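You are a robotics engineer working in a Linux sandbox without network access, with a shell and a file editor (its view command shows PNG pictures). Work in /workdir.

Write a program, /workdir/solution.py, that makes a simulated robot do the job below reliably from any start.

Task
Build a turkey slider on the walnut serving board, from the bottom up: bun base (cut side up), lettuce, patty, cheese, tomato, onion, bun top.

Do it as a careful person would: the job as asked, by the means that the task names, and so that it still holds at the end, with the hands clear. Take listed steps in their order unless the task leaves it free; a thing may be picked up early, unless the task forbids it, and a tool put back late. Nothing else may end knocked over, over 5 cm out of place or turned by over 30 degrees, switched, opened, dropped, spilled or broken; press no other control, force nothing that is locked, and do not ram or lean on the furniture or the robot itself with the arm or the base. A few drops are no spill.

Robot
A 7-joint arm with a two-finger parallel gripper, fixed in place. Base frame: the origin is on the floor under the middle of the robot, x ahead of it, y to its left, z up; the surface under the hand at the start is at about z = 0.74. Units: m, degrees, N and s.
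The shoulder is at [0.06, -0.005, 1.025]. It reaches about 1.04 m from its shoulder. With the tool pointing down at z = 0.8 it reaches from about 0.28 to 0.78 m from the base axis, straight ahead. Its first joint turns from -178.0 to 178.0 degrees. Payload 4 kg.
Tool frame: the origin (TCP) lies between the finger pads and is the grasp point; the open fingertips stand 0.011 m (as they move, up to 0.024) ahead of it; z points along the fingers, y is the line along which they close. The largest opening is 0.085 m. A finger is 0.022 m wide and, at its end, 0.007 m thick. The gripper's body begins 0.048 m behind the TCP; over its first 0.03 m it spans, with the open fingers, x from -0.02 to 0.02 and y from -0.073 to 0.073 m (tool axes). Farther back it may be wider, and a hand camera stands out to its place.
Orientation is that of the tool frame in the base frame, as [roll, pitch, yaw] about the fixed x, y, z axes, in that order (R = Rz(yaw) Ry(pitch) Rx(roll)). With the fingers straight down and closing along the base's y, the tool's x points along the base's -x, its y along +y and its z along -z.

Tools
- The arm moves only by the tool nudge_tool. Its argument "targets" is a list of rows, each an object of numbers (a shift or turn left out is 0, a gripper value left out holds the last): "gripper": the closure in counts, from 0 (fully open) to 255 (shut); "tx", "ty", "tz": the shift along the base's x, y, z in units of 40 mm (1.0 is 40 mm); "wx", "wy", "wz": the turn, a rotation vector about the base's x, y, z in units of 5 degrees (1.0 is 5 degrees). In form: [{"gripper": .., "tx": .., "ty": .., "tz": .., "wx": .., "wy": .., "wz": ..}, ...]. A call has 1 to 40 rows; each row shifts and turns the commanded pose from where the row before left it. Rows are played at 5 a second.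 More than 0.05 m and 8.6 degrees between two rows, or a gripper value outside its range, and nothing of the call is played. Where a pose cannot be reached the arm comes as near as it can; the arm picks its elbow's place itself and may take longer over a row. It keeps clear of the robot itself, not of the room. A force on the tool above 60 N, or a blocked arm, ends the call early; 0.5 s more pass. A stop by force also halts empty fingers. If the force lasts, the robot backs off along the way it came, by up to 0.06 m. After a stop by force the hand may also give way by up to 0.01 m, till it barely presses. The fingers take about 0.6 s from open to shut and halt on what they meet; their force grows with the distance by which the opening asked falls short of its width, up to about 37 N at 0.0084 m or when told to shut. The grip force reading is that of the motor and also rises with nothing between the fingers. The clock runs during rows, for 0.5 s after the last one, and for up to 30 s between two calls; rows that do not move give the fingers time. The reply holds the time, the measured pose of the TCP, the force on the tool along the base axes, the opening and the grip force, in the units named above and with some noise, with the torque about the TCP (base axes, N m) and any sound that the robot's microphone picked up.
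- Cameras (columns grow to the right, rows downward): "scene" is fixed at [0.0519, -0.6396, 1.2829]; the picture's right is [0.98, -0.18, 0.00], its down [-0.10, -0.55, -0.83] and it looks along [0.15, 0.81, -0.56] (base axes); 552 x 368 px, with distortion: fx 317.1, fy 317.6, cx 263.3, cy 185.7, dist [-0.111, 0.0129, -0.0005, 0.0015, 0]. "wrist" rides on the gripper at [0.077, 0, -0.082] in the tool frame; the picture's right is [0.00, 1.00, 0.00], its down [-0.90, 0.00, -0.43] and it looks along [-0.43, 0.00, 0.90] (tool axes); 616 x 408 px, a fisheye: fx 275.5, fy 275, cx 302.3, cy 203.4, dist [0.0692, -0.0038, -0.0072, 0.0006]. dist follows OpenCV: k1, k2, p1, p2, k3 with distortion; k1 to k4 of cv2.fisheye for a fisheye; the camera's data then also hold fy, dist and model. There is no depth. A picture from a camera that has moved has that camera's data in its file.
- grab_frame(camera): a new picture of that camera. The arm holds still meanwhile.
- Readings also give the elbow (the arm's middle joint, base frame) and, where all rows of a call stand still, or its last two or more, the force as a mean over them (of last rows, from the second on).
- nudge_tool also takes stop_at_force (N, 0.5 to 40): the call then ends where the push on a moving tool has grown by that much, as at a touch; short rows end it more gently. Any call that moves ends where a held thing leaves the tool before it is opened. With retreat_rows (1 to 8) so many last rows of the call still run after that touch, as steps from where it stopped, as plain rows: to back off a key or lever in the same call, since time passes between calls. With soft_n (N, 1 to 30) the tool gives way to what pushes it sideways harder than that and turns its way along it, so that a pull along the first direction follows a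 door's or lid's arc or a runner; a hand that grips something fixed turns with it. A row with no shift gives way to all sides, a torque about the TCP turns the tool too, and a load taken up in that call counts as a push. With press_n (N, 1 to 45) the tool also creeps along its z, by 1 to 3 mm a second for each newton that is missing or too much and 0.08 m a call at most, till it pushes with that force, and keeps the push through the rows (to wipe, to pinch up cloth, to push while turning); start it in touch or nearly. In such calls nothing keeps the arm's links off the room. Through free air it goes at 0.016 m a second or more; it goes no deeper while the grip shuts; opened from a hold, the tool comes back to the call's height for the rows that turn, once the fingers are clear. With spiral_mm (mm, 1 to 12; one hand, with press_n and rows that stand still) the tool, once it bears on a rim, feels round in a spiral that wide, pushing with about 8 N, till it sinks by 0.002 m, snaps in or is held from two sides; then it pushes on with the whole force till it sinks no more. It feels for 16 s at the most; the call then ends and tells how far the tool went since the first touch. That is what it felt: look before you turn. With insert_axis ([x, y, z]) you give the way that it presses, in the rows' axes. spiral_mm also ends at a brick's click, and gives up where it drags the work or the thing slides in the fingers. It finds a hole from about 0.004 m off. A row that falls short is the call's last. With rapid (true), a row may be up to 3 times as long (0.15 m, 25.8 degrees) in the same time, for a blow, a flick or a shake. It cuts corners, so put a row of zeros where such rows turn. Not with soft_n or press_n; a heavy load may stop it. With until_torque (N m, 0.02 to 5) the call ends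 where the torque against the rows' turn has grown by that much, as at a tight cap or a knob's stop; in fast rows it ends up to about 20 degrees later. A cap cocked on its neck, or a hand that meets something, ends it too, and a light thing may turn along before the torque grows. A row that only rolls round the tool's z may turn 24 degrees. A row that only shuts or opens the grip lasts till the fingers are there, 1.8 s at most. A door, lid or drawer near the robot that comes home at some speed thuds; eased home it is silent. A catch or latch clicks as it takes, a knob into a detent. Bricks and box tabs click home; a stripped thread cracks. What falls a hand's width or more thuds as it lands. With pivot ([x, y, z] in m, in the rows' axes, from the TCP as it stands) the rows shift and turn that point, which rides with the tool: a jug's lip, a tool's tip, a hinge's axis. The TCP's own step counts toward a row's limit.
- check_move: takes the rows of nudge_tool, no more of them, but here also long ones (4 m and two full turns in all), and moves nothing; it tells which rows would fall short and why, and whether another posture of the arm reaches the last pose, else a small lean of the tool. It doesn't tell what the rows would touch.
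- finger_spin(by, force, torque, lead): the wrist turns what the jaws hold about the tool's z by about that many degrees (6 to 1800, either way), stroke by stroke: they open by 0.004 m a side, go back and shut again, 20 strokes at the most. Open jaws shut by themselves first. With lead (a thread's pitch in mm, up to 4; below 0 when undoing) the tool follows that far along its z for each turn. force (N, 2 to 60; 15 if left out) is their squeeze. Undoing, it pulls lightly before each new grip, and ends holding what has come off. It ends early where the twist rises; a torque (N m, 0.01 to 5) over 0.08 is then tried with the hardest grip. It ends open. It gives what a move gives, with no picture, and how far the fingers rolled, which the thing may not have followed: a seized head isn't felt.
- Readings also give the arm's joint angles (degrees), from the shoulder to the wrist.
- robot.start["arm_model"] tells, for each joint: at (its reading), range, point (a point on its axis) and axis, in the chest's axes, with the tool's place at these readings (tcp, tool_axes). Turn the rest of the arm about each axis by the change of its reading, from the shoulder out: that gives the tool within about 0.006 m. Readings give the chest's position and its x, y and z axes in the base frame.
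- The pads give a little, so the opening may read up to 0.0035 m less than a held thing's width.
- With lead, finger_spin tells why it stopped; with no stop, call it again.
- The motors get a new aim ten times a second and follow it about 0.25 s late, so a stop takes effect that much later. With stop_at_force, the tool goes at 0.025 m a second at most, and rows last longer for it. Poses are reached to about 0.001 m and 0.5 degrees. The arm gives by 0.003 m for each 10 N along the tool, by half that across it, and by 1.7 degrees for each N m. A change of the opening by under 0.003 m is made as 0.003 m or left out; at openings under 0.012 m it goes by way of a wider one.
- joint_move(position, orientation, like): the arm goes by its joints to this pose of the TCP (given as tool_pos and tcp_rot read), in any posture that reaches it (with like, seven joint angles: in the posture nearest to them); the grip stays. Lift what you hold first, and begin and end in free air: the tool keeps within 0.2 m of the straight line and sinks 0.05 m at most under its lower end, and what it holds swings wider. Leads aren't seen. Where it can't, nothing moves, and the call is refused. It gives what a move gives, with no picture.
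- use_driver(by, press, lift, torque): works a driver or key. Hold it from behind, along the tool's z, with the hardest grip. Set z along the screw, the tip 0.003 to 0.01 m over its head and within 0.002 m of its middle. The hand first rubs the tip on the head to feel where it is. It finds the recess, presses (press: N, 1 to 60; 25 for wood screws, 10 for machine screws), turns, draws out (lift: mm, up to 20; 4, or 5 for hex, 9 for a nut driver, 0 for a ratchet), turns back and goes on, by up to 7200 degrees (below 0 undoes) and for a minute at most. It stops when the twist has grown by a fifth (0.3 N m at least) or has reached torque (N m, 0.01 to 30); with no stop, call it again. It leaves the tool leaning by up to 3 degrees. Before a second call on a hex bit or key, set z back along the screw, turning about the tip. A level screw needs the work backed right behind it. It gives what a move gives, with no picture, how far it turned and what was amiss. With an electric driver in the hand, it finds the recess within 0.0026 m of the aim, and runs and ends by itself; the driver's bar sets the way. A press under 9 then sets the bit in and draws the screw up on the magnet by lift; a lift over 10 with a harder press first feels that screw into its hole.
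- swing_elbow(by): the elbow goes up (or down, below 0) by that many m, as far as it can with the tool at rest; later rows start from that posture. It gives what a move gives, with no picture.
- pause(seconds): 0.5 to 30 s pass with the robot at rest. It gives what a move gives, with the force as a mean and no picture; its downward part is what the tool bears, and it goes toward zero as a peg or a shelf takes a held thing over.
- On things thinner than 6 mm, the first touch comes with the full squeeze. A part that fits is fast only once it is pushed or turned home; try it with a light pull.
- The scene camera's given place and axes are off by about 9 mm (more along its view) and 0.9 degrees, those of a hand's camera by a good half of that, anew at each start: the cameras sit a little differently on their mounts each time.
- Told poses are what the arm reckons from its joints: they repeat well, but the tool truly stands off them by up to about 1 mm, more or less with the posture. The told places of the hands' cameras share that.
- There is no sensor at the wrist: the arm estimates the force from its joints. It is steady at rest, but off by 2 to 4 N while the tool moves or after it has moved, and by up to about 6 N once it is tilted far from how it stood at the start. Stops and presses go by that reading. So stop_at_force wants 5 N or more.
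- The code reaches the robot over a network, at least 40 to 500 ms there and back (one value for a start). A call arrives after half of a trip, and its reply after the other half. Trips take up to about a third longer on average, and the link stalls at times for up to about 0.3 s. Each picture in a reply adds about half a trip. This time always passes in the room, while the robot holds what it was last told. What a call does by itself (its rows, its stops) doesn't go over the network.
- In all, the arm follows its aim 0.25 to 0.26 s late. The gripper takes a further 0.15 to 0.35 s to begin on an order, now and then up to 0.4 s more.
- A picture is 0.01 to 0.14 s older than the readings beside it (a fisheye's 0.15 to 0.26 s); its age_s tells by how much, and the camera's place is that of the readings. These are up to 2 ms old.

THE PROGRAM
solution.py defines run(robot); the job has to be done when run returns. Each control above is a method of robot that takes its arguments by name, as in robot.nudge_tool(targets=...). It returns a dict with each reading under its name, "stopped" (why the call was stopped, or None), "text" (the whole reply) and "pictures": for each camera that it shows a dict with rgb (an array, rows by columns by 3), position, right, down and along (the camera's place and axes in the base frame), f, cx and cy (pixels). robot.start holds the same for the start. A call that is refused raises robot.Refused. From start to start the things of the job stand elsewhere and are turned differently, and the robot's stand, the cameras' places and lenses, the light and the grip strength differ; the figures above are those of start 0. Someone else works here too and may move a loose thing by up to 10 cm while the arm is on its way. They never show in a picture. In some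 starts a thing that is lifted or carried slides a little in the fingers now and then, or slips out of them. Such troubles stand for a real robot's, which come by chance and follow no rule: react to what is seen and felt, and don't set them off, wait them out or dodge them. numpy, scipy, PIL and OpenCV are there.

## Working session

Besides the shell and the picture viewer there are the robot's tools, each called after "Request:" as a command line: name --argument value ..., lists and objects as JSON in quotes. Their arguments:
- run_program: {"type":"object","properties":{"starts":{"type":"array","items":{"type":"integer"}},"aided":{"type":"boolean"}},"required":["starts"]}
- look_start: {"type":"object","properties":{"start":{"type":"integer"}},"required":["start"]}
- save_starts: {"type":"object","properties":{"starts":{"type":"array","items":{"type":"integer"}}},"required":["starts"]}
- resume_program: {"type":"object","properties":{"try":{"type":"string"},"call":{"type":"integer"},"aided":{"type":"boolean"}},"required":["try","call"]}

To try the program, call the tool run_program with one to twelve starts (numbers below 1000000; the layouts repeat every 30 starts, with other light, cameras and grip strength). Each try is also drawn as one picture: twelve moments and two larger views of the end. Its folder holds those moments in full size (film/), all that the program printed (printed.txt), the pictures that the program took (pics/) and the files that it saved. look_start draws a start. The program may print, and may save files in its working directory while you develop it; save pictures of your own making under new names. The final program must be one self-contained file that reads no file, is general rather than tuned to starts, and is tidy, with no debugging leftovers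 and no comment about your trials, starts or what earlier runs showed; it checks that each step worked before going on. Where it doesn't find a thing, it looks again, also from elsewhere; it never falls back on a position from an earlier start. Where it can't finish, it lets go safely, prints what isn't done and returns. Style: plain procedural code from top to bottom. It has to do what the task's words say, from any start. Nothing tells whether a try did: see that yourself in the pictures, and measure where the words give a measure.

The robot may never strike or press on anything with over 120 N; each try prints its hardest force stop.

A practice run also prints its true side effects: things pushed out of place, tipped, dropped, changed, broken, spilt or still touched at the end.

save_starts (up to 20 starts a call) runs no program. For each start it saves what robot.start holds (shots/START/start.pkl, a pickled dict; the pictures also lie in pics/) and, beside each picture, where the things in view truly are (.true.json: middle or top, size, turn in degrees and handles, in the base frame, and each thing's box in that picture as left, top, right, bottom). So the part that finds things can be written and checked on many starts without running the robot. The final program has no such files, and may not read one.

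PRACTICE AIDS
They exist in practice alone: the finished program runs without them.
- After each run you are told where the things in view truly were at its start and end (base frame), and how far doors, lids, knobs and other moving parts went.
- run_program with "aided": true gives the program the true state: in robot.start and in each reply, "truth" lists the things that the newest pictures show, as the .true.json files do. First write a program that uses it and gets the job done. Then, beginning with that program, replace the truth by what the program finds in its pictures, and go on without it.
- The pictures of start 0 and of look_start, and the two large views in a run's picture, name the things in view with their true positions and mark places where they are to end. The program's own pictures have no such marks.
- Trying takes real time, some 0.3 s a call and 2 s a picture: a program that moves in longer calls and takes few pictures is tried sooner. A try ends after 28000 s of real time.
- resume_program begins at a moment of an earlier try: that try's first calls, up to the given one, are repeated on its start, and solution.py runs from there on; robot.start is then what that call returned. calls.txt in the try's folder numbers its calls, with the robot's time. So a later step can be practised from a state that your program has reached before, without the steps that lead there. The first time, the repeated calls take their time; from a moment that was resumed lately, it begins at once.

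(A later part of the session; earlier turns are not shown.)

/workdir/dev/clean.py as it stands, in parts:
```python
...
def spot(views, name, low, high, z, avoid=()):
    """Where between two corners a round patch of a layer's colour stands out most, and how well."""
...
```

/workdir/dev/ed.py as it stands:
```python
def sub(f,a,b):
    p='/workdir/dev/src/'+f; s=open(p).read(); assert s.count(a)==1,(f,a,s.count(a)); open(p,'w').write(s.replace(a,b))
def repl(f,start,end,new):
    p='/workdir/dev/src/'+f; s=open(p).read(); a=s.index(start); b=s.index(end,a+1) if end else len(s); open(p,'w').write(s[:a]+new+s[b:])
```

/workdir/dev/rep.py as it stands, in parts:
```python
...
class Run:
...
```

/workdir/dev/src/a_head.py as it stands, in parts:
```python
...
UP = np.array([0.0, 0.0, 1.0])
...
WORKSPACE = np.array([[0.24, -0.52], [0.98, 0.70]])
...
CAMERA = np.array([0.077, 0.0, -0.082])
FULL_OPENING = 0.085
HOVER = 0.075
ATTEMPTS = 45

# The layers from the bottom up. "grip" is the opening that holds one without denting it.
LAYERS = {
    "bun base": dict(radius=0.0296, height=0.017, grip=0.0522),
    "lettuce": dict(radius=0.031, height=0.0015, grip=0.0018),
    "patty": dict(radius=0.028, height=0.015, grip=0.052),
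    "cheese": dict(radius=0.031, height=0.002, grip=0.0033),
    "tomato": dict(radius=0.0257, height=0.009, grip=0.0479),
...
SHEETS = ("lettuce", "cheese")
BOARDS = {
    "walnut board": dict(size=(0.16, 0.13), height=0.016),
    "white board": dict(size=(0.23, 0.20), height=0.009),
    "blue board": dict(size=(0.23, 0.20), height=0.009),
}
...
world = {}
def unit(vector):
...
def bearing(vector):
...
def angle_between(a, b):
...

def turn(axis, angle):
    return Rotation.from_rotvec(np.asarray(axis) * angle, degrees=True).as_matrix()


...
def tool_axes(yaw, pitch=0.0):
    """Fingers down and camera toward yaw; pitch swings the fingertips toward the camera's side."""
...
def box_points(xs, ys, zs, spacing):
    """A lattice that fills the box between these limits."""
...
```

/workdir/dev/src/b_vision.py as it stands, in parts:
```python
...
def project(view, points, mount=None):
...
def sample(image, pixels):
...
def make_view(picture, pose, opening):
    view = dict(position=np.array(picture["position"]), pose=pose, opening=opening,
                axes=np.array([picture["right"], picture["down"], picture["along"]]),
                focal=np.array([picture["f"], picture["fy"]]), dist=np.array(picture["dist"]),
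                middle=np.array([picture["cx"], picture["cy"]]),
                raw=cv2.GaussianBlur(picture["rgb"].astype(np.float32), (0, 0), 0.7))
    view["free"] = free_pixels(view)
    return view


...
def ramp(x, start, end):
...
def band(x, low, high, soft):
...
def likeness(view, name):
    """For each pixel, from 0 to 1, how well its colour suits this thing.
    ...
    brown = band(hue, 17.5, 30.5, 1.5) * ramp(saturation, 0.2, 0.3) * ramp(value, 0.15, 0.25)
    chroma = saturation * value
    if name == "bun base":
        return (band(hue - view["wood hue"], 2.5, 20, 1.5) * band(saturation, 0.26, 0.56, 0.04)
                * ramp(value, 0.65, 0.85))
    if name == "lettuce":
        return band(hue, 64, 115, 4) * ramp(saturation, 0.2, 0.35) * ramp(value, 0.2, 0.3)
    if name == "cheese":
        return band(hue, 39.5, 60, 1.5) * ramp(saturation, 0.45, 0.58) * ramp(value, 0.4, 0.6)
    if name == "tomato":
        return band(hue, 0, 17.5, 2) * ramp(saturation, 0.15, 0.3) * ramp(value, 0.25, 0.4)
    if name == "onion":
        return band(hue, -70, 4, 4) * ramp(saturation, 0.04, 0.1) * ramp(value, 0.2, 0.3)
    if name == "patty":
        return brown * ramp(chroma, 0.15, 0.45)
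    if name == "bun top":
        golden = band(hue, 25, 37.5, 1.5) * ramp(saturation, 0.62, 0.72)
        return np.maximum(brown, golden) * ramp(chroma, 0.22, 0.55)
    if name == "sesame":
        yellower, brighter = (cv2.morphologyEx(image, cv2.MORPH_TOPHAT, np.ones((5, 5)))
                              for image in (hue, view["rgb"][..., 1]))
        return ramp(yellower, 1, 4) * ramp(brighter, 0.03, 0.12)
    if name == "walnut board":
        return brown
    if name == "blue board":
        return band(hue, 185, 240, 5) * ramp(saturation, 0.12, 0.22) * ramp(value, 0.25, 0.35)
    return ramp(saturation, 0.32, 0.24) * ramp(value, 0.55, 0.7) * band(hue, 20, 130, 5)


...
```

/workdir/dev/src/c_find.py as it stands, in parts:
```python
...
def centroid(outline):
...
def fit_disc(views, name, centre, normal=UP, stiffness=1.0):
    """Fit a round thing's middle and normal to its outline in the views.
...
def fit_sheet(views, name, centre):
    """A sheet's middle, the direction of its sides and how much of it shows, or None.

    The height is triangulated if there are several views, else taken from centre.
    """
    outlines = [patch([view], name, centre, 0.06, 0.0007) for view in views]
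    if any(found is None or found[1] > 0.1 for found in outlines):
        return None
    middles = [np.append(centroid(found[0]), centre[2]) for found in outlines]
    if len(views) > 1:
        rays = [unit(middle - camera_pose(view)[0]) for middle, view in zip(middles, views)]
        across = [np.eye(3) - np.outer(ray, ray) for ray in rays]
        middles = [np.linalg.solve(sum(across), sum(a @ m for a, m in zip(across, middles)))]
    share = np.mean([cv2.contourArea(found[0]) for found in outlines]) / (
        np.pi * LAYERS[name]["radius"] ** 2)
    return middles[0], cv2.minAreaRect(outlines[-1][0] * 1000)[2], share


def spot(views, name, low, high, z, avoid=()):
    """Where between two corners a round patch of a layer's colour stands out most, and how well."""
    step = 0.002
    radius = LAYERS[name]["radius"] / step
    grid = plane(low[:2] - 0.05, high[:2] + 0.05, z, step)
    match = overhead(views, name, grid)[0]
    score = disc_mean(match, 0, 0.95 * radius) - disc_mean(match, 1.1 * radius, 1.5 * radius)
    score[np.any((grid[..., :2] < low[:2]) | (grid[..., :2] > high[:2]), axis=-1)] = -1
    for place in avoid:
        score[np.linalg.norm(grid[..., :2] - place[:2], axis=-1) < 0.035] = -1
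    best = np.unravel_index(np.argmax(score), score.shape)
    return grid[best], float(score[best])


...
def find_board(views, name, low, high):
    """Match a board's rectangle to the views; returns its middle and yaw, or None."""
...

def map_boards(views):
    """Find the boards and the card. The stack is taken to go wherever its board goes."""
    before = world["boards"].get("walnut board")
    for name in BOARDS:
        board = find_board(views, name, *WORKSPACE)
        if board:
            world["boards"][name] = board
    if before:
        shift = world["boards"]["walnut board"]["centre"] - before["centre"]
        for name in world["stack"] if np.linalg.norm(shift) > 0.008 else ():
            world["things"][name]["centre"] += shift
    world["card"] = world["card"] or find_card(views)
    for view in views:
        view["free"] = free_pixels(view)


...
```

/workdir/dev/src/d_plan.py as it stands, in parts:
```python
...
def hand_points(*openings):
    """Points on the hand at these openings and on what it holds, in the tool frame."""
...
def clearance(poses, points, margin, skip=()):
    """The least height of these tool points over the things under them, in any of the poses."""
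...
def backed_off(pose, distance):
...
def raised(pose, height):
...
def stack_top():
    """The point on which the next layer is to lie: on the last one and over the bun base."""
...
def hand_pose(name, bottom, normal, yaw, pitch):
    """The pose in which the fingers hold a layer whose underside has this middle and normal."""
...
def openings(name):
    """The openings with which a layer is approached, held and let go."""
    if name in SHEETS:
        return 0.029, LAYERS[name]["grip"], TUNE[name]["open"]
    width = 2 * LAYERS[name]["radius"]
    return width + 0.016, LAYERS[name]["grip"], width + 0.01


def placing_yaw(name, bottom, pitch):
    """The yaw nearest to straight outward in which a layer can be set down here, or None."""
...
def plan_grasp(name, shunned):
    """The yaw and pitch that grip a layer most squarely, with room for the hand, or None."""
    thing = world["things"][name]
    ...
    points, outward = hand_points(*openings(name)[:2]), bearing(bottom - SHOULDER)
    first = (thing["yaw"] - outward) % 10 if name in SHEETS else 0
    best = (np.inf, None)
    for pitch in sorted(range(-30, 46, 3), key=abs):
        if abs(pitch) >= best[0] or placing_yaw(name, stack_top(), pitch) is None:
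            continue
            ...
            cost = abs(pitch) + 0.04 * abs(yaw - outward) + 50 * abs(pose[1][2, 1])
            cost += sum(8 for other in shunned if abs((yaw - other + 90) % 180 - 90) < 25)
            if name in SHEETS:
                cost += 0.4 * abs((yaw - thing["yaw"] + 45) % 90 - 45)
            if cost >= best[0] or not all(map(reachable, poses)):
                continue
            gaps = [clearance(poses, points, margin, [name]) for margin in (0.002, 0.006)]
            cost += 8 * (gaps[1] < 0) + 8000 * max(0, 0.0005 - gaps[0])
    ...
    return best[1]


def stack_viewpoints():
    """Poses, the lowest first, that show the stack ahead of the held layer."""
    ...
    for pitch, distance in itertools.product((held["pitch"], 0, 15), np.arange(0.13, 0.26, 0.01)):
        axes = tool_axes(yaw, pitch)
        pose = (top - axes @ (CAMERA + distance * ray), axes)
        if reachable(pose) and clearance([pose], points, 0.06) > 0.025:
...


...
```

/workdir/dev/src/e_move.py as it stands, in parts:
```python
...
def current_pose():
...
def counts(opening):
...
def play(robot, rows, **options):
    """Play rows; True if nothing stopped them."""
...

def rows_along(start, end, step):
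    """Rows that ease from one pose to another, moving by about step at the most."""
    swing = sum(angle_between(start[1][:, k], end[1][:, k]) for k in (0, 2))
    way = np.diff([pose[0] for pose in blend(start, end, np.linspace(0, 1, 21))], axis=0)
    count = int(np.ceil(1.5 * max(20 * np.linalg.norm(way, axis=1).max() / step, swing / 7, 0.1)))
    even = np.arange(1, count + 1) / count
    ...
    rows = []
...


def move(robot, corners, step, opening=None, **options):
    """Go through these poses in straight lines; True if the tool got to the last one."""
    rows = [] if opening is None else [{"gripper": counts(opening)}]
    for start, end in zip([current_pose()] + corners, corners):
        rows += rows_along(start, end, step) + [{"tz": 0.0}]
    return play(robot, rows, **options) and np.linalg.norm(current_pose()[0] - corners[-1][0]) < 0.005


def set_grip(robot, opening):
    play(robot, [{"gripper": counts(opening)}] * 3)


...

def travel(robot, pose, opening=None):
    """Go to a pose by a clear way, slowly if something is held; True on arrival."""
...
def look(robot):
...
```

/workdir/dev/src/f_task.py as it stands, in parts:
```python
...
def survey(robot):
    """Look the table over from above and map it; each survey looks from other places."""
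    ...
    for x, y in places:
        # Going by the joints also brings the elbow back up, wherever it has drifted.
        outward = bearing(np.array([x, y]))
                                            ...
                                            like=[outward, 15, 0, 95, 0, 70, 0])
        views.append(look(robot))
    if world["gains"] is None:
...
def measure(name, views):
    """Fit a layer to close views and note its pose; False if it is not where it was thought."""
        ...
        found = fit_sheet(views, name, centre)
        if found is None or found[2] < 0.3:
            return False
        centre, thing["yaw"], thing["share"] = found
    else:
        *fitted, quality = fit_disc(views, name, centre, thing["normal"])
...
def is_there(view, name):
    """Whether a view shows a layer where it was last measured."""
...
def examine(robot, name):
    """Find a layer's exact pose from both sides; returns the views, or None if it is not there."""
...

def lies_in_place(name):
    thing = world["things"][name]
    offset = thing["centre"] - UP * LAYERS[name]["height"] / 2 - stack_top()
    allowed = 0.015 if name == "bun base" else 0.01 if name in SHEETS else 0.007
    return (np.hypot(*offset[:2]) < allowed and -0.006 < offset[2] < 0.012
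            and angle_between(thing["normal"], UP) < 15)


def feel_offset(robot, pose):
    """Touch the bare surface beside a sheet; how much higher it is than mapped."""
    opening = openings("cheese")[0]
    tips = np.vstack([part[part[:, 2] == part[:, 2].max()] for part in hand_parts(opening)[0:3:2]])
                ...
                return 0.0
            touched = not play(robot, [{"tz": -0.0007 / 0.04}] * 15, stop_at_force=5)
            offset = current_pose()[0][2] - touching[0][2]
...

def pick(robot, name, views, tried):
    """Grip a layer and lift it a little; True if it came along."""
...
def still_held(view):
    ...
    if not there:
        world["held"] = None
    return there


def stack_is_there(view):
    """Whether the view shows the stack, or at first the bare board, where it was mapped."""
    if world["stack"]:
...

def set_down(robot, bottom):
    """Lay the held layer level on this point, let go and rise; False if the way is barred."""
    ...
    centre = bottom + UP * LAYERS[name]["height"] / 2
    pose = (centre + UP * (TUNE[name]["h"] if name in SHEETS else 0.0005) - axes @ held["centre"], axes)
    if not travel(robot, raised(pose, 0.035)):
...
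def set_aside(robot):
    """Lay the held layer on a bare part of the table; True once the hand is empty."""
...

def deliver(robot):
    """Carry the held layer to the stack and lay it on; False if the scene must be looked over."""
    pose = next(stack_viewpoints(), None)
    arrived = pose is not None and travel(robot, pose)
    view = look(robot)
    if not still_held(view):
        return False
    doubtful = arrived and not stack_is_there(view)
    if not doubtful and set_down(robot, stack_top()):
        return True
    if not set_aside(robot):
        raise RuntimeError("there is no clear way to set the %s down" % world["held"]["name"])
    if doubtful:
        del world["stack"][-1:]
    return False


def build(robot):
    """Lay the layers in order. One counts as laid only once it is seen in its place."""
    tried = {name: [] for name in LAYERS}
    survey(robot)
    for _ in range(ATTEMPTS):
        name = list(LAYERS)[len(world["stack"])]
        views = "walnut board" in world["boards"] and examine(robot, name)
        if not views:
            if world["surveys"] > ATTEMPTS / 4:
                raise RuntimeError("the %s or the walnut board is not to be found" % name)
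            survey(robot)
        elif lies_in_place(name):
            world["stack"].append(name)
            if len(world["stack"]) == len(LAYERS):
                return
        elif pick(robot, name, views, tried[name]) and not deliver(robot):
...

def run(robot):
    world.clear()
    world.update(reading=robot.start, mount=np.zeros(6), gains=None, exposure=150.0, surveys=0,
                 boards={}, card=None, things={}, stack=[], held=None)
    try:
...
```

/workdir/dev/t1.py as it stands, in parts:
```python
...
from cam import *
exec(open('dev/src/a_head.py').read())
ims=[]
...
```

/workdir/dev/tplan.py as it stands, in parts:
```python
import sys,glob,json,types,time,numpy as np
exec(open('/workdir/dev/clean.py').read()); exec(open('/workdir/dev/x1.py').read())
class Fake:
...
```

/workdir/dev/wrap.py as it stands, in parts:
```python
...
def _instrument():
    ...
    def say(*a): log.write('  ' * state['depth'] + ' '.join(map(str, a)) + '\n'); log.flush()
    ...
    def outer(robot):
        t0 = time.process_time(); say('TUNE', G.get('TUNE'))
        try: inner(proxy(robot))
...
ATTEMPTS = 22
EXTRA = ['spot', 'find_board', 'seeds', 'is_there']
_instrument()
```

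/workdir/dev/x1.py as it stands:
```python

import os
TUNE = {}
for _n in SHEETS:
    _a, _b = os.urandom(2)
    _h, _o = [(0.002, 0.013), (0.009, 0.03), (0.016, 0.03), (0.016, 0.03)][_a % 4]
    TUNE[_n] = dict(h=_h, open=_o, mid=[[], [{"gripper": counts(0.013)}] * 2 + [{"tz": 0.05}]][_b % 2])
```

```bash
cd /workdir; cp -r dev/src dev/src_016; cat > dev/e1.py <<'E'
import sys; sys.path.insert(0,'/workdir/dev')
from ed import *
sub('a_head.py','''HOVER = 0.075
''','''HOVER = 0.075
SAG = 0.0025
FOLD_OPENING = 0.013
''')
sub('b_vision.py','''    view = dict(position=np.array(picture["position"]), pose=pose, opening=opening,
''','''    view = dict(position=np.array(picture["position"]), pose=pose, opening=opening,
                laden=bool(world["held"]),
''')
sub('b_vision.py','''        return band(hue, 39.5, 60, 1.5) * ramp(saturation, 0.45, 0.58) * ramp(value, 0.4, 0.6)
''','''        # Under a laden hand the cheese lies in shade and looks orange.
        yellow = band(hue, 39.5, 60, 1.5) * ramp(saturation, 0.45, 0.58) * ramp(value, 0.4, 0.6)
        orange = band(hue, 33, 60, 1.5) * ramp(saturation, 0.66, 0.74) * ramp(value, 0.25, 0.35)
        return np.maximum(yellow, orange * view["laden"])
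''')
sub('b_vision.py','''    if name == "walnut board":
        return brown
''','''    if name == "walnut board":
        return band(hue, 12, 30.5, 1.5) * ramp(saturation, 0.2, 0.3) * ramp(value, 0.06, 0.12)
''')
repl('c_find.py','def map_boards(views):','    world["card"] = world["card"] or','''def note_board(name, board):
    """Put a board on the map; True if it has moved. The stack goes along with its board."""
    shift = board["centre"] - world["boards"].get(name, board)["centre"]
    moved = np.linalg.norm(shift) > 0.008
    world["boards"][name] = board
    if moved and name == "walnut board":
        for layer in world["stack"]:
            world["things"][layer]["centre"] += shift
    return moved


def map_boards(views):
    """Find the boards and the recipe card."""
    for name in BOARDS:
        board = find_board(views, name, *WORKSPACE)
        if board:
            note_board(name, board)
''')
sub('c_find.py','''    """A sheet's middle, the direction of its sides and how much of it shows, or None.
''','''    """A sheet's middle and the direction of its sides, or None.
''')
sub('c_find.py','''    middles = [np.append(centroid(found[0]), centre[2]) for found in outlines]
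''','''    if np.mean([cv2.contourArea(found[0]) for found in outlines]) < LAYERS[name]["radius"] ** 2:
        return None
    middles = [np.append(centroid(found[0]), centre[2]) for found in outlines]
''')
repl('c_find.py','    share = np.mean([cv2','\n\ndef spot','''    return middles[0], cv2.minAreaRect(outlines[-1][0] * 1000)[2]
''')
sub('d_plan.py','TUNE[name]["open"]','FOLD_OPENING')
sub('d_plan.py','''    first = (thing["yaw"] - outward) % 10 if name in SHEETS else 0
''','''    first = (thing["yaw"] - outward) % 10 if name in SHEETS else 0
    beneath = world["stack"] if np.hypot(*(bottom - stack_top())[:2]) < 0.02 else []
''')
sub('d_plan.py','''            cost += sum(8 for other in shunned if abs((yaw - other + 90) % 180 - 90) < 25)
            if name in SHEETS:
                cost += 0.4 * abs((yaw - thing["yaw"] + 45) % 90 - 45)
''','''            cost += sum(8 for other in shunned if skew(yaw - other, 180) < 25)
            if name in SHEETS:
                cost += 0.4 * skew(yaw - thing["yaw"], 90)
                cost += 0.5 * skew(yaw - world["creases"].get(name, yaw), 180)
''')
sub('d_plan.py','clearance(poses, points, margin, [name]) for','clearance(poses, points, margin, [name, *beneath]) for')
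sub('a_head.py','''def turn(axis, angle):''','''def skew(angle, period):
    """How far an angle lies from the nearest multiple of a period."""
    return abs((angle + period / 2) % period - period / 2)


def turn(axis, angle):''')
repl('d_plan.py','def stack_viewpoints():','        axes = tool_axes(yaw, pitch)\n        pose = (top','''def stack_viewpoints(nearest):
    """Poses, the lowest first, that show the stack ahead of the held layer."""
    held, top = world["held"], stack_top()
    yaw = placing_yaw(held["name"], top, held["pitch"])
    points, ray = hand_points(world["reading"]["grip_width"]), unit(np.array([-0.12, 0, 1]))
    distances = [] if yaw is None else nearest + np.arange(0, 0.13, 0.01)
    for pitch, distance in itertools.product((held["pitch"], 0, 15), distances):
''')
repl('e_move.py','def rows_along(','def rows_along(' and '    """Rows that ease','''def grip_rows(opening, count):
    return [{"gripper": counts(opening)}] * count


def lift_rows(height, count):
    return [{"tz": float(height / count / 0.04)}] * count


def rows_along(start, end, step):
''')
sub('e_move.py','''[] if opening is None else [{"gripper": counts(opening)}]''','''[] if opening is None else grip_rows(opening, 1)''')
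sub('e_move.py','''rows_along(start, end, step) + [{"tz": 0.0}]''','''rows_along(start, end, step) + lift_rows(0, 1)''')
sub('e_move.py','''play(robot, [{"gripper": counts(opening)}] * 3)''','''play(robot, grip_rows(opening, 3))''')
sub('e_move.py','''def travel(robot, pose, opening=None):''','''def swing(robot, position, yaw, pitch):
    """Go to a pose high over the table by the joints, which also brings the elbow back up."""
    try:
        world["reading"] = robot.joint_move(position=position, orientation=[180, -pitch, yaw],
                                            like=[bearing(position), 15, 0, 95, 0, 70, 0])
    except robot.Refused:
        move(robot, [(np.array(position), tool_axes(yaw, pitch))], 0.04)


def travel(robot, pose, opening=None):''')
sub('e_move.py','''    swing = sum(angle_between''','''    angle = sum(angle_between''')
sub('e_move.py','swing / 7','angle / 7')
repl('f_task.py','        # Going by the joints also','        views.append(look(robot))','''        swing(robot, [x + shift / 2, y + shift, 1.0], bearing([x, y]) / 2 + 600 * shift, 22)
''')
sub('f_task.py','''        if found is None or found[2] < 0.3:
            return False
        centre, thing["yaw"], thing["share"] = found
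''','''        if found is None:
            return False
        centre, thing["yaw"] = found
''')
repl('f_task.py','def lies_in_place(name):','def feel_offset','''def lies_in_place(name):
    """Whether a layer lies squarely on the stack; each further handling widens the limit a little."""
    thing = world["things"][name]
    offset = thing["centre"] - UP * LAYERS[name]["height"] / 2 - stack_top()
    allowed = 0.015 if name == "bun base" else 0.008 if name in SHEETS else 0.006
    allowed += 0.002 * min(world["attempts"][name], 4)
    return (np.hypot(*offset[:2]) < allowed and -0.006 < offset[2] < 0.012
            and angle_between(thing["normal"], UP) < 22)


''')
sub('f_task.py','''play(robot, [{"tz": -0.0007 / 0.04}] * 15, stop_at_force=5)''','''play(robot, lift_rows(-0.0105, 15), stop_at_force=5)''')
repl('f_task.py','def pick(robot','def set_down','''def pinch(robot, name, pose, misses):
    """Press the fingertips on a sheet and fold it up between them, easing off as they close.

    A sheet that has a fold already needs hardly any pressing. False if the way down is barred.
    """
    if not (move(robot, [raised(pose, 0.014)], 0.02) and move(robot, [raised(pose, 0.004)], 0.005)):
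        return False
    depth = (0.0005 if name in world["creases"] else 0.0028) + 0.0008 * min(misses, 3)
    touching = world["reading"]["wrist_force"][2] > 8
    down = 0 if touching else pose[0][2] - depth - current_pose()[0][2]
    play(robot, lift_rows(down, 4) + grip_rows(FOLD_OPENING, 2) + lift_rows(0.002, 1)
         + grip_rows(LAYERS[name]["grip"], 3) + lift_rows(0.004, 2) + lift_rows(0.02, 2))
    return True


def clasp(robot, name, pose):
    """Lower the fingers beside a round layer and close them lightly. False if the way is barred."""
    if not (move(robot, [backed_off(pose, 0.012)], 0.015, stop_at_force=7)
            and move(robot, [pose], 0.004, stop_at_force=7)):
        return False
    set_grip(robot, LAYERS[name]["grip"])
    return True


def pick(robot, name, views):
    """Grip a layer and lift it a little; True if it came along."""
    world["attempts"][name] += 1
    thing, layer, missed = world["things"][name], LAYERS[name], world["missed"][name]
    choice = plan_grasp(name, missed)
    if choice is None:
        return False

    def grasp_pose():
        return hand_pose(name, thing["centre"] - thing["normal"] * layer["height"] / 2,
                         thing["normal"], *choice)

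    offset = feel_offset(robot, grasp_pose()) if name in SHEETS else 0.0
    planned = thing["centre"]
    if not travel(robot, backed_off(grasp_pose(), HOVER), openings(name)[0]):
        missed.append(choice[0])
        return False
    view = look(robot)
    if not (is_there(view, name) and measure(name, [view] if name in SHEETS else views + [view])):
        return False
    if np.linalg.norm(thing["centre"] - planned) > 0.006:
        return False
    pose = grasp_pose()
    if name in SHEETS:
        pose = raised(pose, offset + layer["height"] - 0.002)
    if pinch(robot, name, pose, len(missed)) if name in SHEETS else clasp(robot, name, pose):
        world["held"] = dict(name=name, pitch=choice[1], normal=thing["normal"] @ pose[1],
                             centre=(thing["centre"] - pose[0]) @ pose[1])
        move(robot, [raised(pose, 0.04)], 0.01)
        if still_held(look(robot)):
            del world["things"][name]
            return True
    else:
        move(robot, [backed_off(pose, HOVER)], 0.02)
    missed.append(choice[0])
    return False


def still_held(view):
    """Whether the layer is still between the fingers: a sheet is felt, the others are seen.

    Notes how far a round layer has slid, and which way the fold of a sheet runs.
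    """
    held, (position, axes) = world["held"], view["pose"]
    name, layer = held["name"], LAYERS[held["name"]]
    if name in SHEETS:
        there = 0.001 < view["opening"] < 0.012 and world["reading"]["finger_force"] > 1.5
        if there or name in world["creases"]:
            world["creases"][name] = bearing(axes[:, 0])
    else:
        # A layer that stayed behind on the table shows only beyond the front half of this face.
        rear = box_points((-0.6, 0.1), (-0.4, 0.4), (0, 0), 0.1) * layer["radius"]
        rear[:, 2] = -rear[:, :2] @ held["normal"][:2] / held["normal"][2]
        face = held["centre"] + held["normal"] * layer["height"] / 2 + rear
        cover = sample(likeness(view, name), project(view, position + face @ axes.T)[None]).mean()
        expected = position + axes @ held["centre"] - SAG * UP
        seen, _, quality = fit_disc([view], name, expected, axes @ held["normal"], stiffness=20)
        slide = (seen - expected) @ axes
        there = quality > 0.7 or (cover > 0.15 and np.linalg.norm(slide) < 0.009)
        if quality > 0.7 and abs(slide[0]) > 0.004:
            held["centre"][0] += slide[0]
    if not there:
        world["held"] = None
    return there


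def view_stack(robot, nearest):
    """Carry the held layer to where the stack shows; the view, or None if the layer is lost."""
    for pose in itertools.islice(stack_viewpoints(nearest), 3):
        if travel(robot, pose) or world["reading"]["stopped"]:
            break
    view = look(robot)
    return view if still_held(view) else None


def stack_is_there(robot):
    """See the stack, or at first the bare board, in its place; follow the board if it was moved."""
    for _ in range(3):
        if world["stack"]:
            view = view_stack(robot, 0.13)
            if view is None or is_there(view, world["stack"][-1]):
                return view is not None
        view = view_stack(robot, 0.25)
        board = view and find_board([view], "walnut board", stack_top() - 0.25, stack_top() + 0.25)
        if not board:
            return False
        if not note_board("walnut board", board):
            return not world["stack"] or is_there(view, world["stack"][-1])
    return False


''')
sub('f_task.py','''(TUNE[name]["h"] if name in SHEETS else 0.0005)''','''(0.002 if name in SHEETS else 0.0005)''')
sub('f_task.py','''    world["held"] = None
    world["things"][name] = dict(centre=centre, normal=UP)
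''','''    world["held"] = None
    world["things"][name] = dict(centre=centre, normal=UP)
    world["missed"][name] = []
    if name in SHEETS:
        world["creases"][name] = yaw
''')
repl('f_task.py','def deliver(robot):','def run(robot):','''def deliver(robot):
    """Carry the held layer to the stack and lay it on; False if the scene must be looked over."""
    found = stack_is_there(robot)
    if found and set_down(robot, stack_top()):
        return True
    if world["held"] and not found:
        del world["stack"][-1:]
    if world["held"] and not set_aside(robot):
        raise RuntimeError("there is no clear way to set the %s down" % world["held"]["name"])
    return False


def build(robot):
    """Lay the layers in order. One counts as laid only once it is seen in its place."""
    survey(robot)
    for _ in range(ATTEMPTS):
        name = list(LAYERS)[len(world["stack"])]
        views = "walnut board" in world["boards"] and examine(robot, name)
        if not views:
            if world["surveys"] > ATTEMPTS / 4:
                raise RuntimeError("the %s or the walnut board is not to be found" % name)
            survey(robot)
        elif lies_in_place(name):
            world["stack"].append(name)
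            if len(world["stack"]) == len(LAYERS):
                return
        elif pick(robot, name, views) and not deliver(robot):
            survey(robot)
    raise RuntimeError("too many attempts have failed")


''')
sub('f_task.py','''boards={}, card=None, things={}, stack=[], held=None)''','''boards={}, card=None, things={}, stack=[], held=None, creases={},
                 attempts=dict.fromkeys(LAYERS, 0), missed={name: [] for name in LAYERS})''')
E
python3 dev/e1.py && : > dev/x0.py && dev/mk.sh dev/x0.py; cat dev/tplan.py; sed -n '/examine onion/,/#164/p' runs/016_start1/log.txt | grep -E "still_held|#1[56]" | sed -e 's/normal:\[0.0, 0.0, -*1.0\]//; s/, /,/g' | cut -c1-220
```

```text
1144 dev/clean.py
import sys,glob,json,types,time,numpy as np
exec(open('/workdir/dev/clean.py').read()); exec(open('/workdir/dev/x1.py').read())
class Fake:
    def __init__(s): s.p=np.array([0.45,0,1.0]); s.R=tool_axes(0,10); s.w=0.085
    def rd(s): return dict(tool_pos=s.p.tolist(),tcp_rot=Rotation.from_matrix(s.R).as_euler('xyz',degrees=True).tolist(),grip_width=s.w,stopped=None,wrist_force=[0,0,0],finger_force=5)
    def nudge_tool(s,targets,**k):
        for r in targets:
            d=np.array([r.get(a,0) for a in('tx','ty','tz')])*0.04; w=np.array([r.get(a,0) for a in('wx','wy','wz')])*5
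            assert np.linalg.norm(d)<0.05 and np.linalg.norm(w)<8.6,(d,w)
            s.p=s.p+d; s.R=Rotation.from_rotvec(w,degrees=True).as_matrix()@s.R
            if 'gripper' in r: s.w=0.085*(1-r['gripper']/255)
        return s.rd()
look=lambda robot: dict(a=1)
measure=lambda n,v: True
still_held=lambda v: True
stack_is_there=lambda v: True; is_there=lambda v,n: True
NM={'bun base':'bun base','lettuce':'lettuce leaf','patty':'fried turkey patty','cheese':'cheese slice','tomato':'tomato slice','onion':'red onion slice','bun top':'bun top'}
rng=np.random.default_rng(int(sys.argv[1])); t0=time.time()
for it in range(int(sys.argv[2])):
    rb=Fake(); world.clear(); fx=rng.uniform(0.78,0.84)
    world.update(reading=rb.rd(),mount=np.zeros(6),things={},stack=[],held=None,card=dict(foot=(np.array([fx,-0.13,TABLE]),np.array([fx,0.29,TABLE])),back=np.array([1.,0,0])),
      boards={'walnut board':dict(centre=np.array([rng.uniform(0.42,0.68),rng.uniform(-0.06,0.24),0.756]),yaw=rng.uniform(0,180))})
    for n in LAYERS:
        while True:
            c=np.array([rng.uniform(0.32,0.87),rng.uniform(-0.38,0.57),TABLE])
            if np.hypot(*c[:2])<0.9 and ground(c,0.045)==TABLE: break
        nr=UP if n in SHEETS or rng.random()<0.5 else turn(heading(rng.uniform(0,360)),rng.uniform(10,27))@UP
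        world['things'][n]=dict(centre=c+UP*(LAYERS[n]['height']/2+LAYERS[n]['radius']*np.hypot(*nr[:2])),normal=nr,yaw=rng.uniform(0,90))
    for n in LAYERS:
        th=dict(world['things'][n]); why=None
        v=examine(rb,n)
        if not v: why='examine'
        elif not pick(rb,n,v,[]): why='pick %s'%(plan_grasp(n,[]),)
        else:
            pt=world['held']['pitch']
            if not deliver(rb): why='deliver %s'%pt
            elif not examine(rb,n): why='verify'
        if why: print(it,n,why,th['centre'].round(3),'r%.2f'%np.hypot(*th['centre'][:2]),th['normal'].round(2),'card %.2f'%fx,'stack',stack_top().round(2))
        world['held']=None; world['things'][n]=dict(centre=stack_top()+UP*LAYERS[n]['height']/2,normal=UP); world['stack'].append(n)
        if why: rb.p=np.array([0.45,0,1.0]); rb.R=tool_axes(0,10); world['reading']=rb.rd()
print('done',time.time()-t0)
  #150 nudge t311 [0.6118,-0.0718,0.8127] [-179.9,-0.1,-6.9] F [1.1,0.2,-2.8] w 0.0439 1.0 e1.31 
  #151 PIC
  = still_held -> True {name:onion pitch:0  centre:[0.0,0.0,0.0196] seen:[0.0056,-0.0002,0.0001] q:1 cover:0.6565} TRUE [0.613,-0.071,0.788] top 0.797  TRUEOFF [0.0011,-0.0009,0.0051]
  #152 nudge t316 [0.4794,0.0641,0.8565] [-179.7,0.1,9.0] F [2.0,0.3,-2.6] w 0.0439 0.4 e1.39 
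  #153 PIC
  = still_held -> True {name:onion pitch:0  centre:[0.0,0.0,0.0196] seen:[0.0058,0.0004,0.0001] q:1 cover:0.5746} TRUE [0.481,0.065,0.832] top 0.842  TRUEOFF [0.0018,-0.0005,0.0049]
    #154 nudge t319 [0.5362,0.0736,0.8598] [179.9,0.0,9.5] F [-0.8,-2.9,-2.7] w 0.0439 1.1 e1.37 
    #155 nudge t320 [0.5359,0.073,0.8366] [179.9,0.0,9.5] F [3.2,-1.3,-1.1] w 0.0439 0.1 e1.36 
    #156 nudge t323 [0.5367,0.0742,0.8257] [180.0,0.0,9.1] F [0.2,-1.0,1.4] w 0.0443 1.4 e1.35 
    #157 nudge t324 [0.5365,0.0743,0.8248] [180.0,0.0,9.1] F [1.7,-0.1,-1.1] w 0.0572 0.0 e1.35 
    #158 nudge t327 [0.537,0.0727,0.8844] [-180.0,-0.1,9.6] F [0.7,-0.2,-2.6] w 0.0572 0.1 e1.38 
  #159 nudge t330 [0.5112,-0.0462,0.8776] [-157.9,0.0,9.1] F [2.8,-0.9,-1.9] w 0.0853 0.1 e1.36 
  #160 PIC
  #161 nudge t333 [0.4742,0.1788,0.8775] [157.9,0.0,9.3] F [0.6,-2.4,-1.5] w 0.0853 0.1 e1.36 
  #162 PIC
  #163 nudge t336 [0.5357,0.0828,0.8992] [-179.9,0.1,20.3] F [-0.2,-0.9,-1.9] w 0.0634 0.1 e1.38 
  #164 PIC
  = still_held -> True {name:onion pitch:0 normal:[0.0,-0.0,-1.0] centre:[0.0,-0.0,0.0196] seen:[0.0026,0.0,-0.0002] q:0.9737 cover:0.9955} TRUE [0.534,0.089,0.842] top 0.85  TRUEOFF [0.0012,-0.0003,0.0011]
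  = still_held -> True {name:onion pitch:0 normal:[0.0,-0.0,-1.0] centre:[0.0,-0.0,0.0196] seen:[0.0021,-0.0003,0.0002] q:1 cover:0.9972} TRUE [0.483,0.065,0.856] top 0.863  TRUEOFF [0.0008,-0.0009,0.0014]
  = still_held -> True {name:bun top pitch:18 normal:[0.309,0.0,-0.9511] centre:[-0.001,0.0,0.0107] seen:[0.0013,0.0008,0.0006] q:0.9474 cover:0.5213} TRUE [0.847,-0.19,0.791] top 0.807  TRUEOFF [0.001,-0.0007,0.0031]
  = still_held -> True {name:bun top pitch:18 normal:[0.309,0.0,-0.9511] centre:[-0.001,0.0,0.0107] seen:[0.0015,0.0006,0.0006] q:0.825 cover:0.5146} TRUE [0.465,0.062,0.85] top 0.867  TRUEOFF [0.0,-0.0007,0.0041]
```

```bash
cd /workdir; grep -E "PIC|still_held" runs/016_start1/log.txt | grep -B1 "still_held.*onion" | grep PIC | tr '\n' ' '; timeout 100 python3 dev/pics.py 016_start1 151 153 160 169 016_start4 164 169 171 207 --crop 188 130 428 330 --c 4 --s 1.35; cat > dev/t15.py <<'E'
import sys,re,glob,numpy as np,collections
D=collections.defaultdict(list)
for d in sorted(sum([glob.glob('/workdir/runs/%s_start*'%a) for a in sys.argv[1:]],[])):
    L=open(d+'/log.txt').read().split('\n'); N=[]
    for i,l in enumerate(L):
        if ' nudge ' in l: N.append(l)
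        m=re.search(r'still_held -> (\w+) \{name:(tomato|onion) pitch:(\S+).*TRUE (\[.*?\]) top (\S+) +TRUEOFF (\[.*\])',l)
        if m and '< pick' in L[i+1]:
            t=np.array(eval(m.group(6)))*1000; z=[eval(re.search(r'(\[.*?\])',x).group(1))[2] for x in N[-3:]]; rot=eval(re.findall(r'(\[.*?\])',N[-2])[1])
            fz=[eval(re.findall(r'(\[.*?\])',x)[2])[2] for x in N[-3:]]
            print(m.group(2)[:3],d.split('/')[-1].replace('_start','/'),'p',m.group(3),'rot',rot[:2],'z%.4f dz%.1f'%(z[0],(z[1]-z[0])*1000),'Fz',fz[:2],[re.search(r' w (\S+ \S+)',x).group(1) for x in N[-2:]],'off',t.round(),'half %.0f'%((float(m.group(5))-eval(m.group(4))[2])*1000))
E
timeout 60 python3 dev/t15.py 015 016 | sort
```

```text
  #151 PIC   #153 PIC   #169 PIC   #171 PIC   #196 PIC   #198 PIC oni 016/0 p 0 rot [-179.9, -0.1] z0.7637 dz0.3 Fz [-0.3, 0.3] ['0.0439 2.6', '0.0437 1.4'] off [-1. -0.  3.] half 5
oni 016/1 p 0 rot [176.1, 9.3] z0.8226 dz0.3 Fz [-2.2, -1.9] ['0.0443 1.7', '0.0443 1.6'] off [ 1. -0.  1.] half 8
oni 016/1 p 0 rot [179.6, -0.1] z0.8251 dz0.4 Fz [0.0, 0.4] ['0.0428 3.6', '0.0446 0.1'] off [-0. -6. 23.] half 8
oni 016/1 p 0 rot [179.7, 0.2] z0.7724 dz0.9 Fz [-0.1, 1.5] ['0.0446 2.3', '0.0439 1.0'] off [ 1. -1.  5.] half 9
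oni 016/10 p 6 rot [179.6, -6.2] z0.7645 dz1.0 Fz [2.1, 4.7] ['0.0428 3.4', '0.0423 2.0'] off [-1. -0.  5.] half 7
oni 016/12 p 0 rot [179.9, 0.2] z0.7735 dz0.3 Fz [0.6, 1.7] ['0.044 2.5', '0.0437 1.8'] off [-0. -1.  4.] half 5
oni 016/2 p 0 rot [-179.9, 0.0] z0.7729 dz0.9 Fz [0.0, 1.5] ['0.0447 2.3', '0.0444 0.3'] off [-0. -0.  4.] half 6
oni 016/3 p 0 rot [-179.8, -0.1] z0.7642 dz0.9 Fz [0.6, 2.3] ['0.0436 3.2', '0.0429 1.6'] off [0. 0. 4.] half 6
oni 016/6 p 0 rot [-180.0, -0.1] z0.7640 dz1.0 Fz [0.1, 1.1] ['0.0445 1.8', '0.0445 1.3'] off [-1. -0.  4.] half 5
oni 016/8 p 0 rot [180.0, 0.1] z0.7728 dz0.9 Fz [-2.5, -0.8] ['0.0448 1.8', '0.0444 1.1'] off [-0.  0.  2.] half 5
tom 015/0 p 0 rot [-180.0, 0.0] z0.7630 dz0.4 Fz [0.1, 1.3] ['0.0488 2.0', '0.0488 1.9'] off [-2.  0.  2.] half 5
tom 015/10 p 0 rot [179.7, -0.3] z0.7722 dz0.3 Fz [1.3, 2.2] ['0.0488 2.2', '0.0488 1.3'] off [-0.  0.  4.] half 6
tom 015/12 p 0 rot [-179.8, 0.2] z0.7725 dz0.5 Fz [1.3, 2.5] ['0.0488 2.5', '0.0485 2.5'] off [ 0. -1.  2.] half 5
tom 015/25 p 6 rot [179.9, -5.8] z0.7727 dz0.4 Fz [0.3, 0.6] ['0.0485 2.1', '0.0485 1.8'] off [-1.  0.  2.] half 6
tom 016/0 p 0 rot [-179.9, 0.2] z0.7623 dz0.5 Fz [2.2, 3.6] ['0.0483 2.6', '0.0483 2.5'] off [-0. -0.  1.] half 5
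tom 016/1 p 0 rot [175.8, -16.8] z0.7684 dz0.4 Fz [-0.6, 0.1] ['0.049 2.3', '0.049 1.9'] off [1. 0. 2.] half 11
tom 016/10 p 0 rot [-179.7, 0.2] z0.7724 dz0.5 Fz [0.7, 1.6] ['0.0484 2.8', '0.0484 2.0'] off [-1.  0.  4.] half 6
tom 016/12 p 0 rot [-179.7, 0.0] z0.7723 dz0.5 Fz [1.4, 2.5] ['0.0485 2.5', '0.0485 1.9'] off [-0. -1.  2.] half 5
tom 016/16 p 0 rot [-179.7, -0.3] z0.7626 dz0.4 Fz [-0.9, 0.7] ['0.0486 2.4', '0.0486 1.5'] off [-0. -1.  4.] half 6
tom 016/16 p 3 rot [180.0, -2.7] z0.7731 dz0.4 Fz [0.8, 1.7] ['0.0486 2.3', '0.0483 1.6'] off [-0. -0.  3.] half 6
tom 016/2 p 3 rot [180.0, -3.3] z0.7727 dz0.6 Fz [0.8, 2.5] ['0.0489 2.8', '0.0483 1.3'] off [-0. -1.  4.] half 7
tom 016/3 p 0 rot [179.7, 0.1] z0.7629 dz0.4 Fz [1.2, 2.0] ['0.0493 2.3', '0.0488 2.1'] off [-1. -0.  1.] half 4
tom 016/4 p 0 rot [180.0, 0.0] z0.7718 dz0.8 Fz [1.7, 1.2] ['0.0477 3.7', '0.0474 1.9'] off [-0. -0.  5.] half 7
tom 016/4 p 3 rot [-179.9, -3.4] z0.7726 dz2.3 Fz [1.6, 2.7] ['0.0474 3.6', '0.0464 1.4'] off [-0. -0.  5.] half 6
tom 016/6 p 0 rot [-178.5, 8.3] z0.8206 dz0.2 Fz [1.8, 2.1] ['0.0486 2.1', '0.0486 1.3'] off [-1. -0.  2.] half 10
tom 016/6 p 0 rot [-179.8, 0.1] z0.7725 dz0.4 Fz [1.0, 1.5] ['0.0486 2.4', '0.0486 1.5'] off [ 1. -1.  2.] half 6
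tom 016/6 p 0 rot [179.6, 19.6] z0.8213 dz-0.8 Fz [0.0, 0.6] ['0.0483 1.4', '0.0483 1.7'] off [ 2. -0.  4.] half 7
tom 016/7 p 0 rot [-179.6, 0.2] z0.7717 dz0.4 Fz [1.0, 1.7] ['0.0493 1.4', '0.0486 1.3'] off [ 1. -0.  2.] half 6
tom 016/7 p 0 rot [-179.8, 0.0] z0.7638 dz0.4 Fz [1.5, 2.6] ['0.0486 2.4', '0.0483 1.8'] off [-0.  0.  2.] half 5
tom 016/8 p 9 rot [173.9, 2.5] z0.7690 dz0.3 Fz [-2.0, -1.5] ['0.0488 2.6', '0.0485 1.1'] off [-1. -0.  3.] half 10
```

View /workdir/dev/s.png

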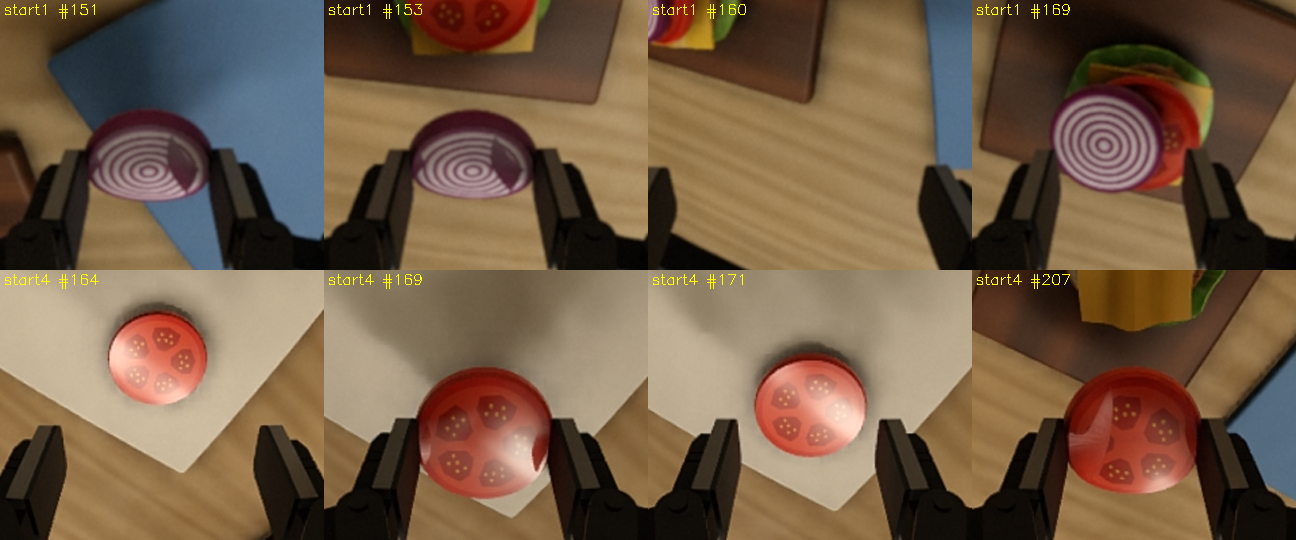

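```bash
cd /workdir; grep -h "< feel_offset" runs/01[56]*/log.txt | awk '{printf "%.1f ", $4*1000}'; echo
cat > dev/e2.py <<'E'
import sys; sys.path.insert(0,'/workdir/dev')
from ed import *
sub('f_task.py','''    """Lower the fingers beside a round layer and close them lightly. False if the way is barred."""
    if not (move(robot, [backed_off(pose, 0.012)], 0.015, stop_at_force=7)
            and move(robot, [pose], 0.004, stop_at_force=7)):
''','''    """Close the fingers lightly on a round layer, their tips skimming what it lies on.

    False if the way down is barred.
    """
    if not (move(robot, [backed_off(pose, 0.012)], 0.015, stop_at_force=7)
            and move(robot, [backed_off(pose, -0.0015)], 0.004, stop_at_force=7)):
''')
sub('a_head.py','SAG = 0.0025','SAG = 0.0015')
E
python3 dev/e2.py; dev/mk.sh dev/x0.py
python3 - <<'E'
p='/workdir/dev/tplan.py'; s=open(p).read()
s=s.replace("; exec(open('/workdir/dev/x1.py').read())","").replace("stack_is_there=lambda v: True; is_there","find_board=lambda *a: world['boards']['walnut board']; is_there").replace("pick(rb,n,v,[])","pick(rb,n,v)").replace("stack=[],held=None,","stack=[],held=None,creases={},attempts=dict.fromkeys(LAYERS,0),missed={n:[] for n in LAYERS},")
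s=s.replace("look=lambda robot: dict(a=1)","""look=lambda robot: dict(a=1)
_vs=view_stack
def view_stack(robot,nearest):
    v=_vs(robot,nearest); top=stack_top(); p,a=current_pose(); l=(top-p)@a-CAMERA
    if abs(l[0]/l[2]+0.12)>0.02: print('bad stack view',nearest,l.round(3),top.round(2),world['held']['pitch'])
    return v""")
open(p,'w').write(s)
p='/workdir/dev/wrap.py'; s=open(p).read()
s=s.replace("say('TUNE', G.get('TUNE'))","say('TUNE')").replace("'seeds', 'is_there']","'seeds', 'is_there', 'note_board']")
open(p,'w').write(s)
E
timeout 500 python3 dev/tplan.py 1 25
```

```text
-0.2 -0.2 -0.2 0.1 0.1 0.7 0.5 -0.2 -0.2 -0.2 -0.3 0.1 -0.3 -0.2 -0.1 0.1 0.1 0.9 0.9 -0.2 -0.1 -0.1 -0.3 -0.5 -0.2 -0.4 -0.5 -0.4 -0.7 -0.8 -0.7 -0.5 -0.4 -0.3 -0.2 -0.3 -0.2 -0.1 
1147 dev/clean.py
done 22.588479042053223
```

```bash
cd /workdir; cat > dev/t16.py <<'E'
# replay is_there / still_held / find_board on recorded deliver views
exec(open('/workdir/dev/rep.py').read())
import sys
for d in sorted(glob.glob('/workdir/runs/01[56]_start*')):
    name=d.split('/')[-1]
    try: R=Run(name)
    except Exception as e: print(name,e); continue
    L=R.log.split('\n'); n=None; C={}; out=[]; world['creases']={}
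    for i,l in enumerate(L):
        p=re.search(r'#(\d+) PIC',l)
        if p: n=int(p.group(1))
        m=re.search(r'measure (.*?) -> True \{centre:(\[.*?\]) normal:(\[.*?\])',l)
        if m: world['things'][m.group(1)]=dict(centre=np.array(eval(m.group(2))),normal=np.array(eval(m.group(3))))
        m=re.search(r'still_held -> (\w+) \{name:(bun base|patty|tomato|onion|bun top) pitch:\S+ normal:(\[.*?\]) centre:(\[.*?\]).*TRUEOFF (\[.*\])',l)
        if m:
            t=np.array(eval(m.group(5))); c=np.array(eval(m.group(4)))
            world['held']=h=dict(name=m.group(2),normal=np.array(eval(m.group(3))),centre=c.copy())
            v=R.view(n); r=still_held(v)
            if r!=(np.linalg.norm(t)<0.01) or h['centre'][0]!=c[0]: out.append('held %s #%d %s corr %.1f true %s'%(h['name'],n,r,(h['centre'][0]-c[0])*1000,(t*1000).round()))
        m=re.search(r'= is_there (.*?) -> ',l)
        if m and 'stack_is_there' in L[i+1]:
            world['held']=dict(a=1); v=R.view(n); k=m.group(1); th=world['things'][k]; mid=th['centre']+th['normal']*LAYERS[k]['height']/2*(k=='bun base')
            s,sc=spot([v],k,mid-0.03,mid+0.03,mid[2]); out.append('%s %.2f/%.0f'%(k[:5],sc,np.linalg.norm(s-mid)*1000))
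        world['held']=None
    print(name,'; '.join(out),flush=True)
E
timeout 550 python3 dev/t16.py
```

```text
015_start0 
015_start10 
015_start12 
015_start16 held patty #136 True corr 0.0 true [-159. -213.    0.]; held patty #138 True corr 0.0 true [61.  1. 43.]; held patty #139 True corr 0.0 true [61.  1. 43.]
015_start25 
015_start4 
016_start0 bun b 0.77/0; lettu 0.99/0; patty 0.61/0; chees 0.90/0; tomat 0.98/0; onion 0.97/0
016_start1 bun b 0.67/0; lettu 0.99/0; patty 0.53/0; chees 0.94/0; held onion #151 True corr 4.7 true [ 1. -1.  5.]; held onion #153 True corr 5.0 true [ 2. -0.  5.]; tomat 0.98/2; tomat 0.99/2; onion 0.98/0
016_start10 bun b 0.88/0; lettu 0.89/2; patty 0.58/2; chees 0.92/0; tomat 0.98/0; onion 0.73/2
016_start12 bun b 0.72/0; lettu 0.91/2; patty 0.69/0; chees 0.87/3; tomat 0.98/0; onion 0.99/2
016_start16 bun b 0.91/0; lettu 0.90/2; patty 0.57/0; chees 0.90/0; chees 0.91/0
016_start2 bun b 0.81/0; lettu 0.87/2; patty 0.59/2; chees 0.92/2; tomat 0.98/2; onion 0.66/2
016_start3 bun b 0.92/0; lettu 0.93/2; patty 0.63/3; chees 0.86/2; tomat 0.97/0; onion 0.90/2
016_start4 bun b 0.94/0; bun b 0.86/3; lettu 0.85/2; lettu 0.91/2; patty 0.45/2; chees 0.85/2
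016_start5 
016_start6 bun b 0.93/0; lettu 0.99/0; patty 0.71/0; patty 0.74/0; patty 0.70/4; patty 0.71/3; patty 0.69/4; chees 0.76/3; chees 0.84/4; chees 0.84/4; tomat 0.77/0
016_start7 bun b 0.89/0; lettu 0.88/0; patty 0.50/0; chees 0.86/0; chees 0.86/2
016_start8 bun b 0.76/0; lettu 0.89/2; patty 0.65/0; chees 0.90/2; tomat 0.98/0; onion 0.87/2
```

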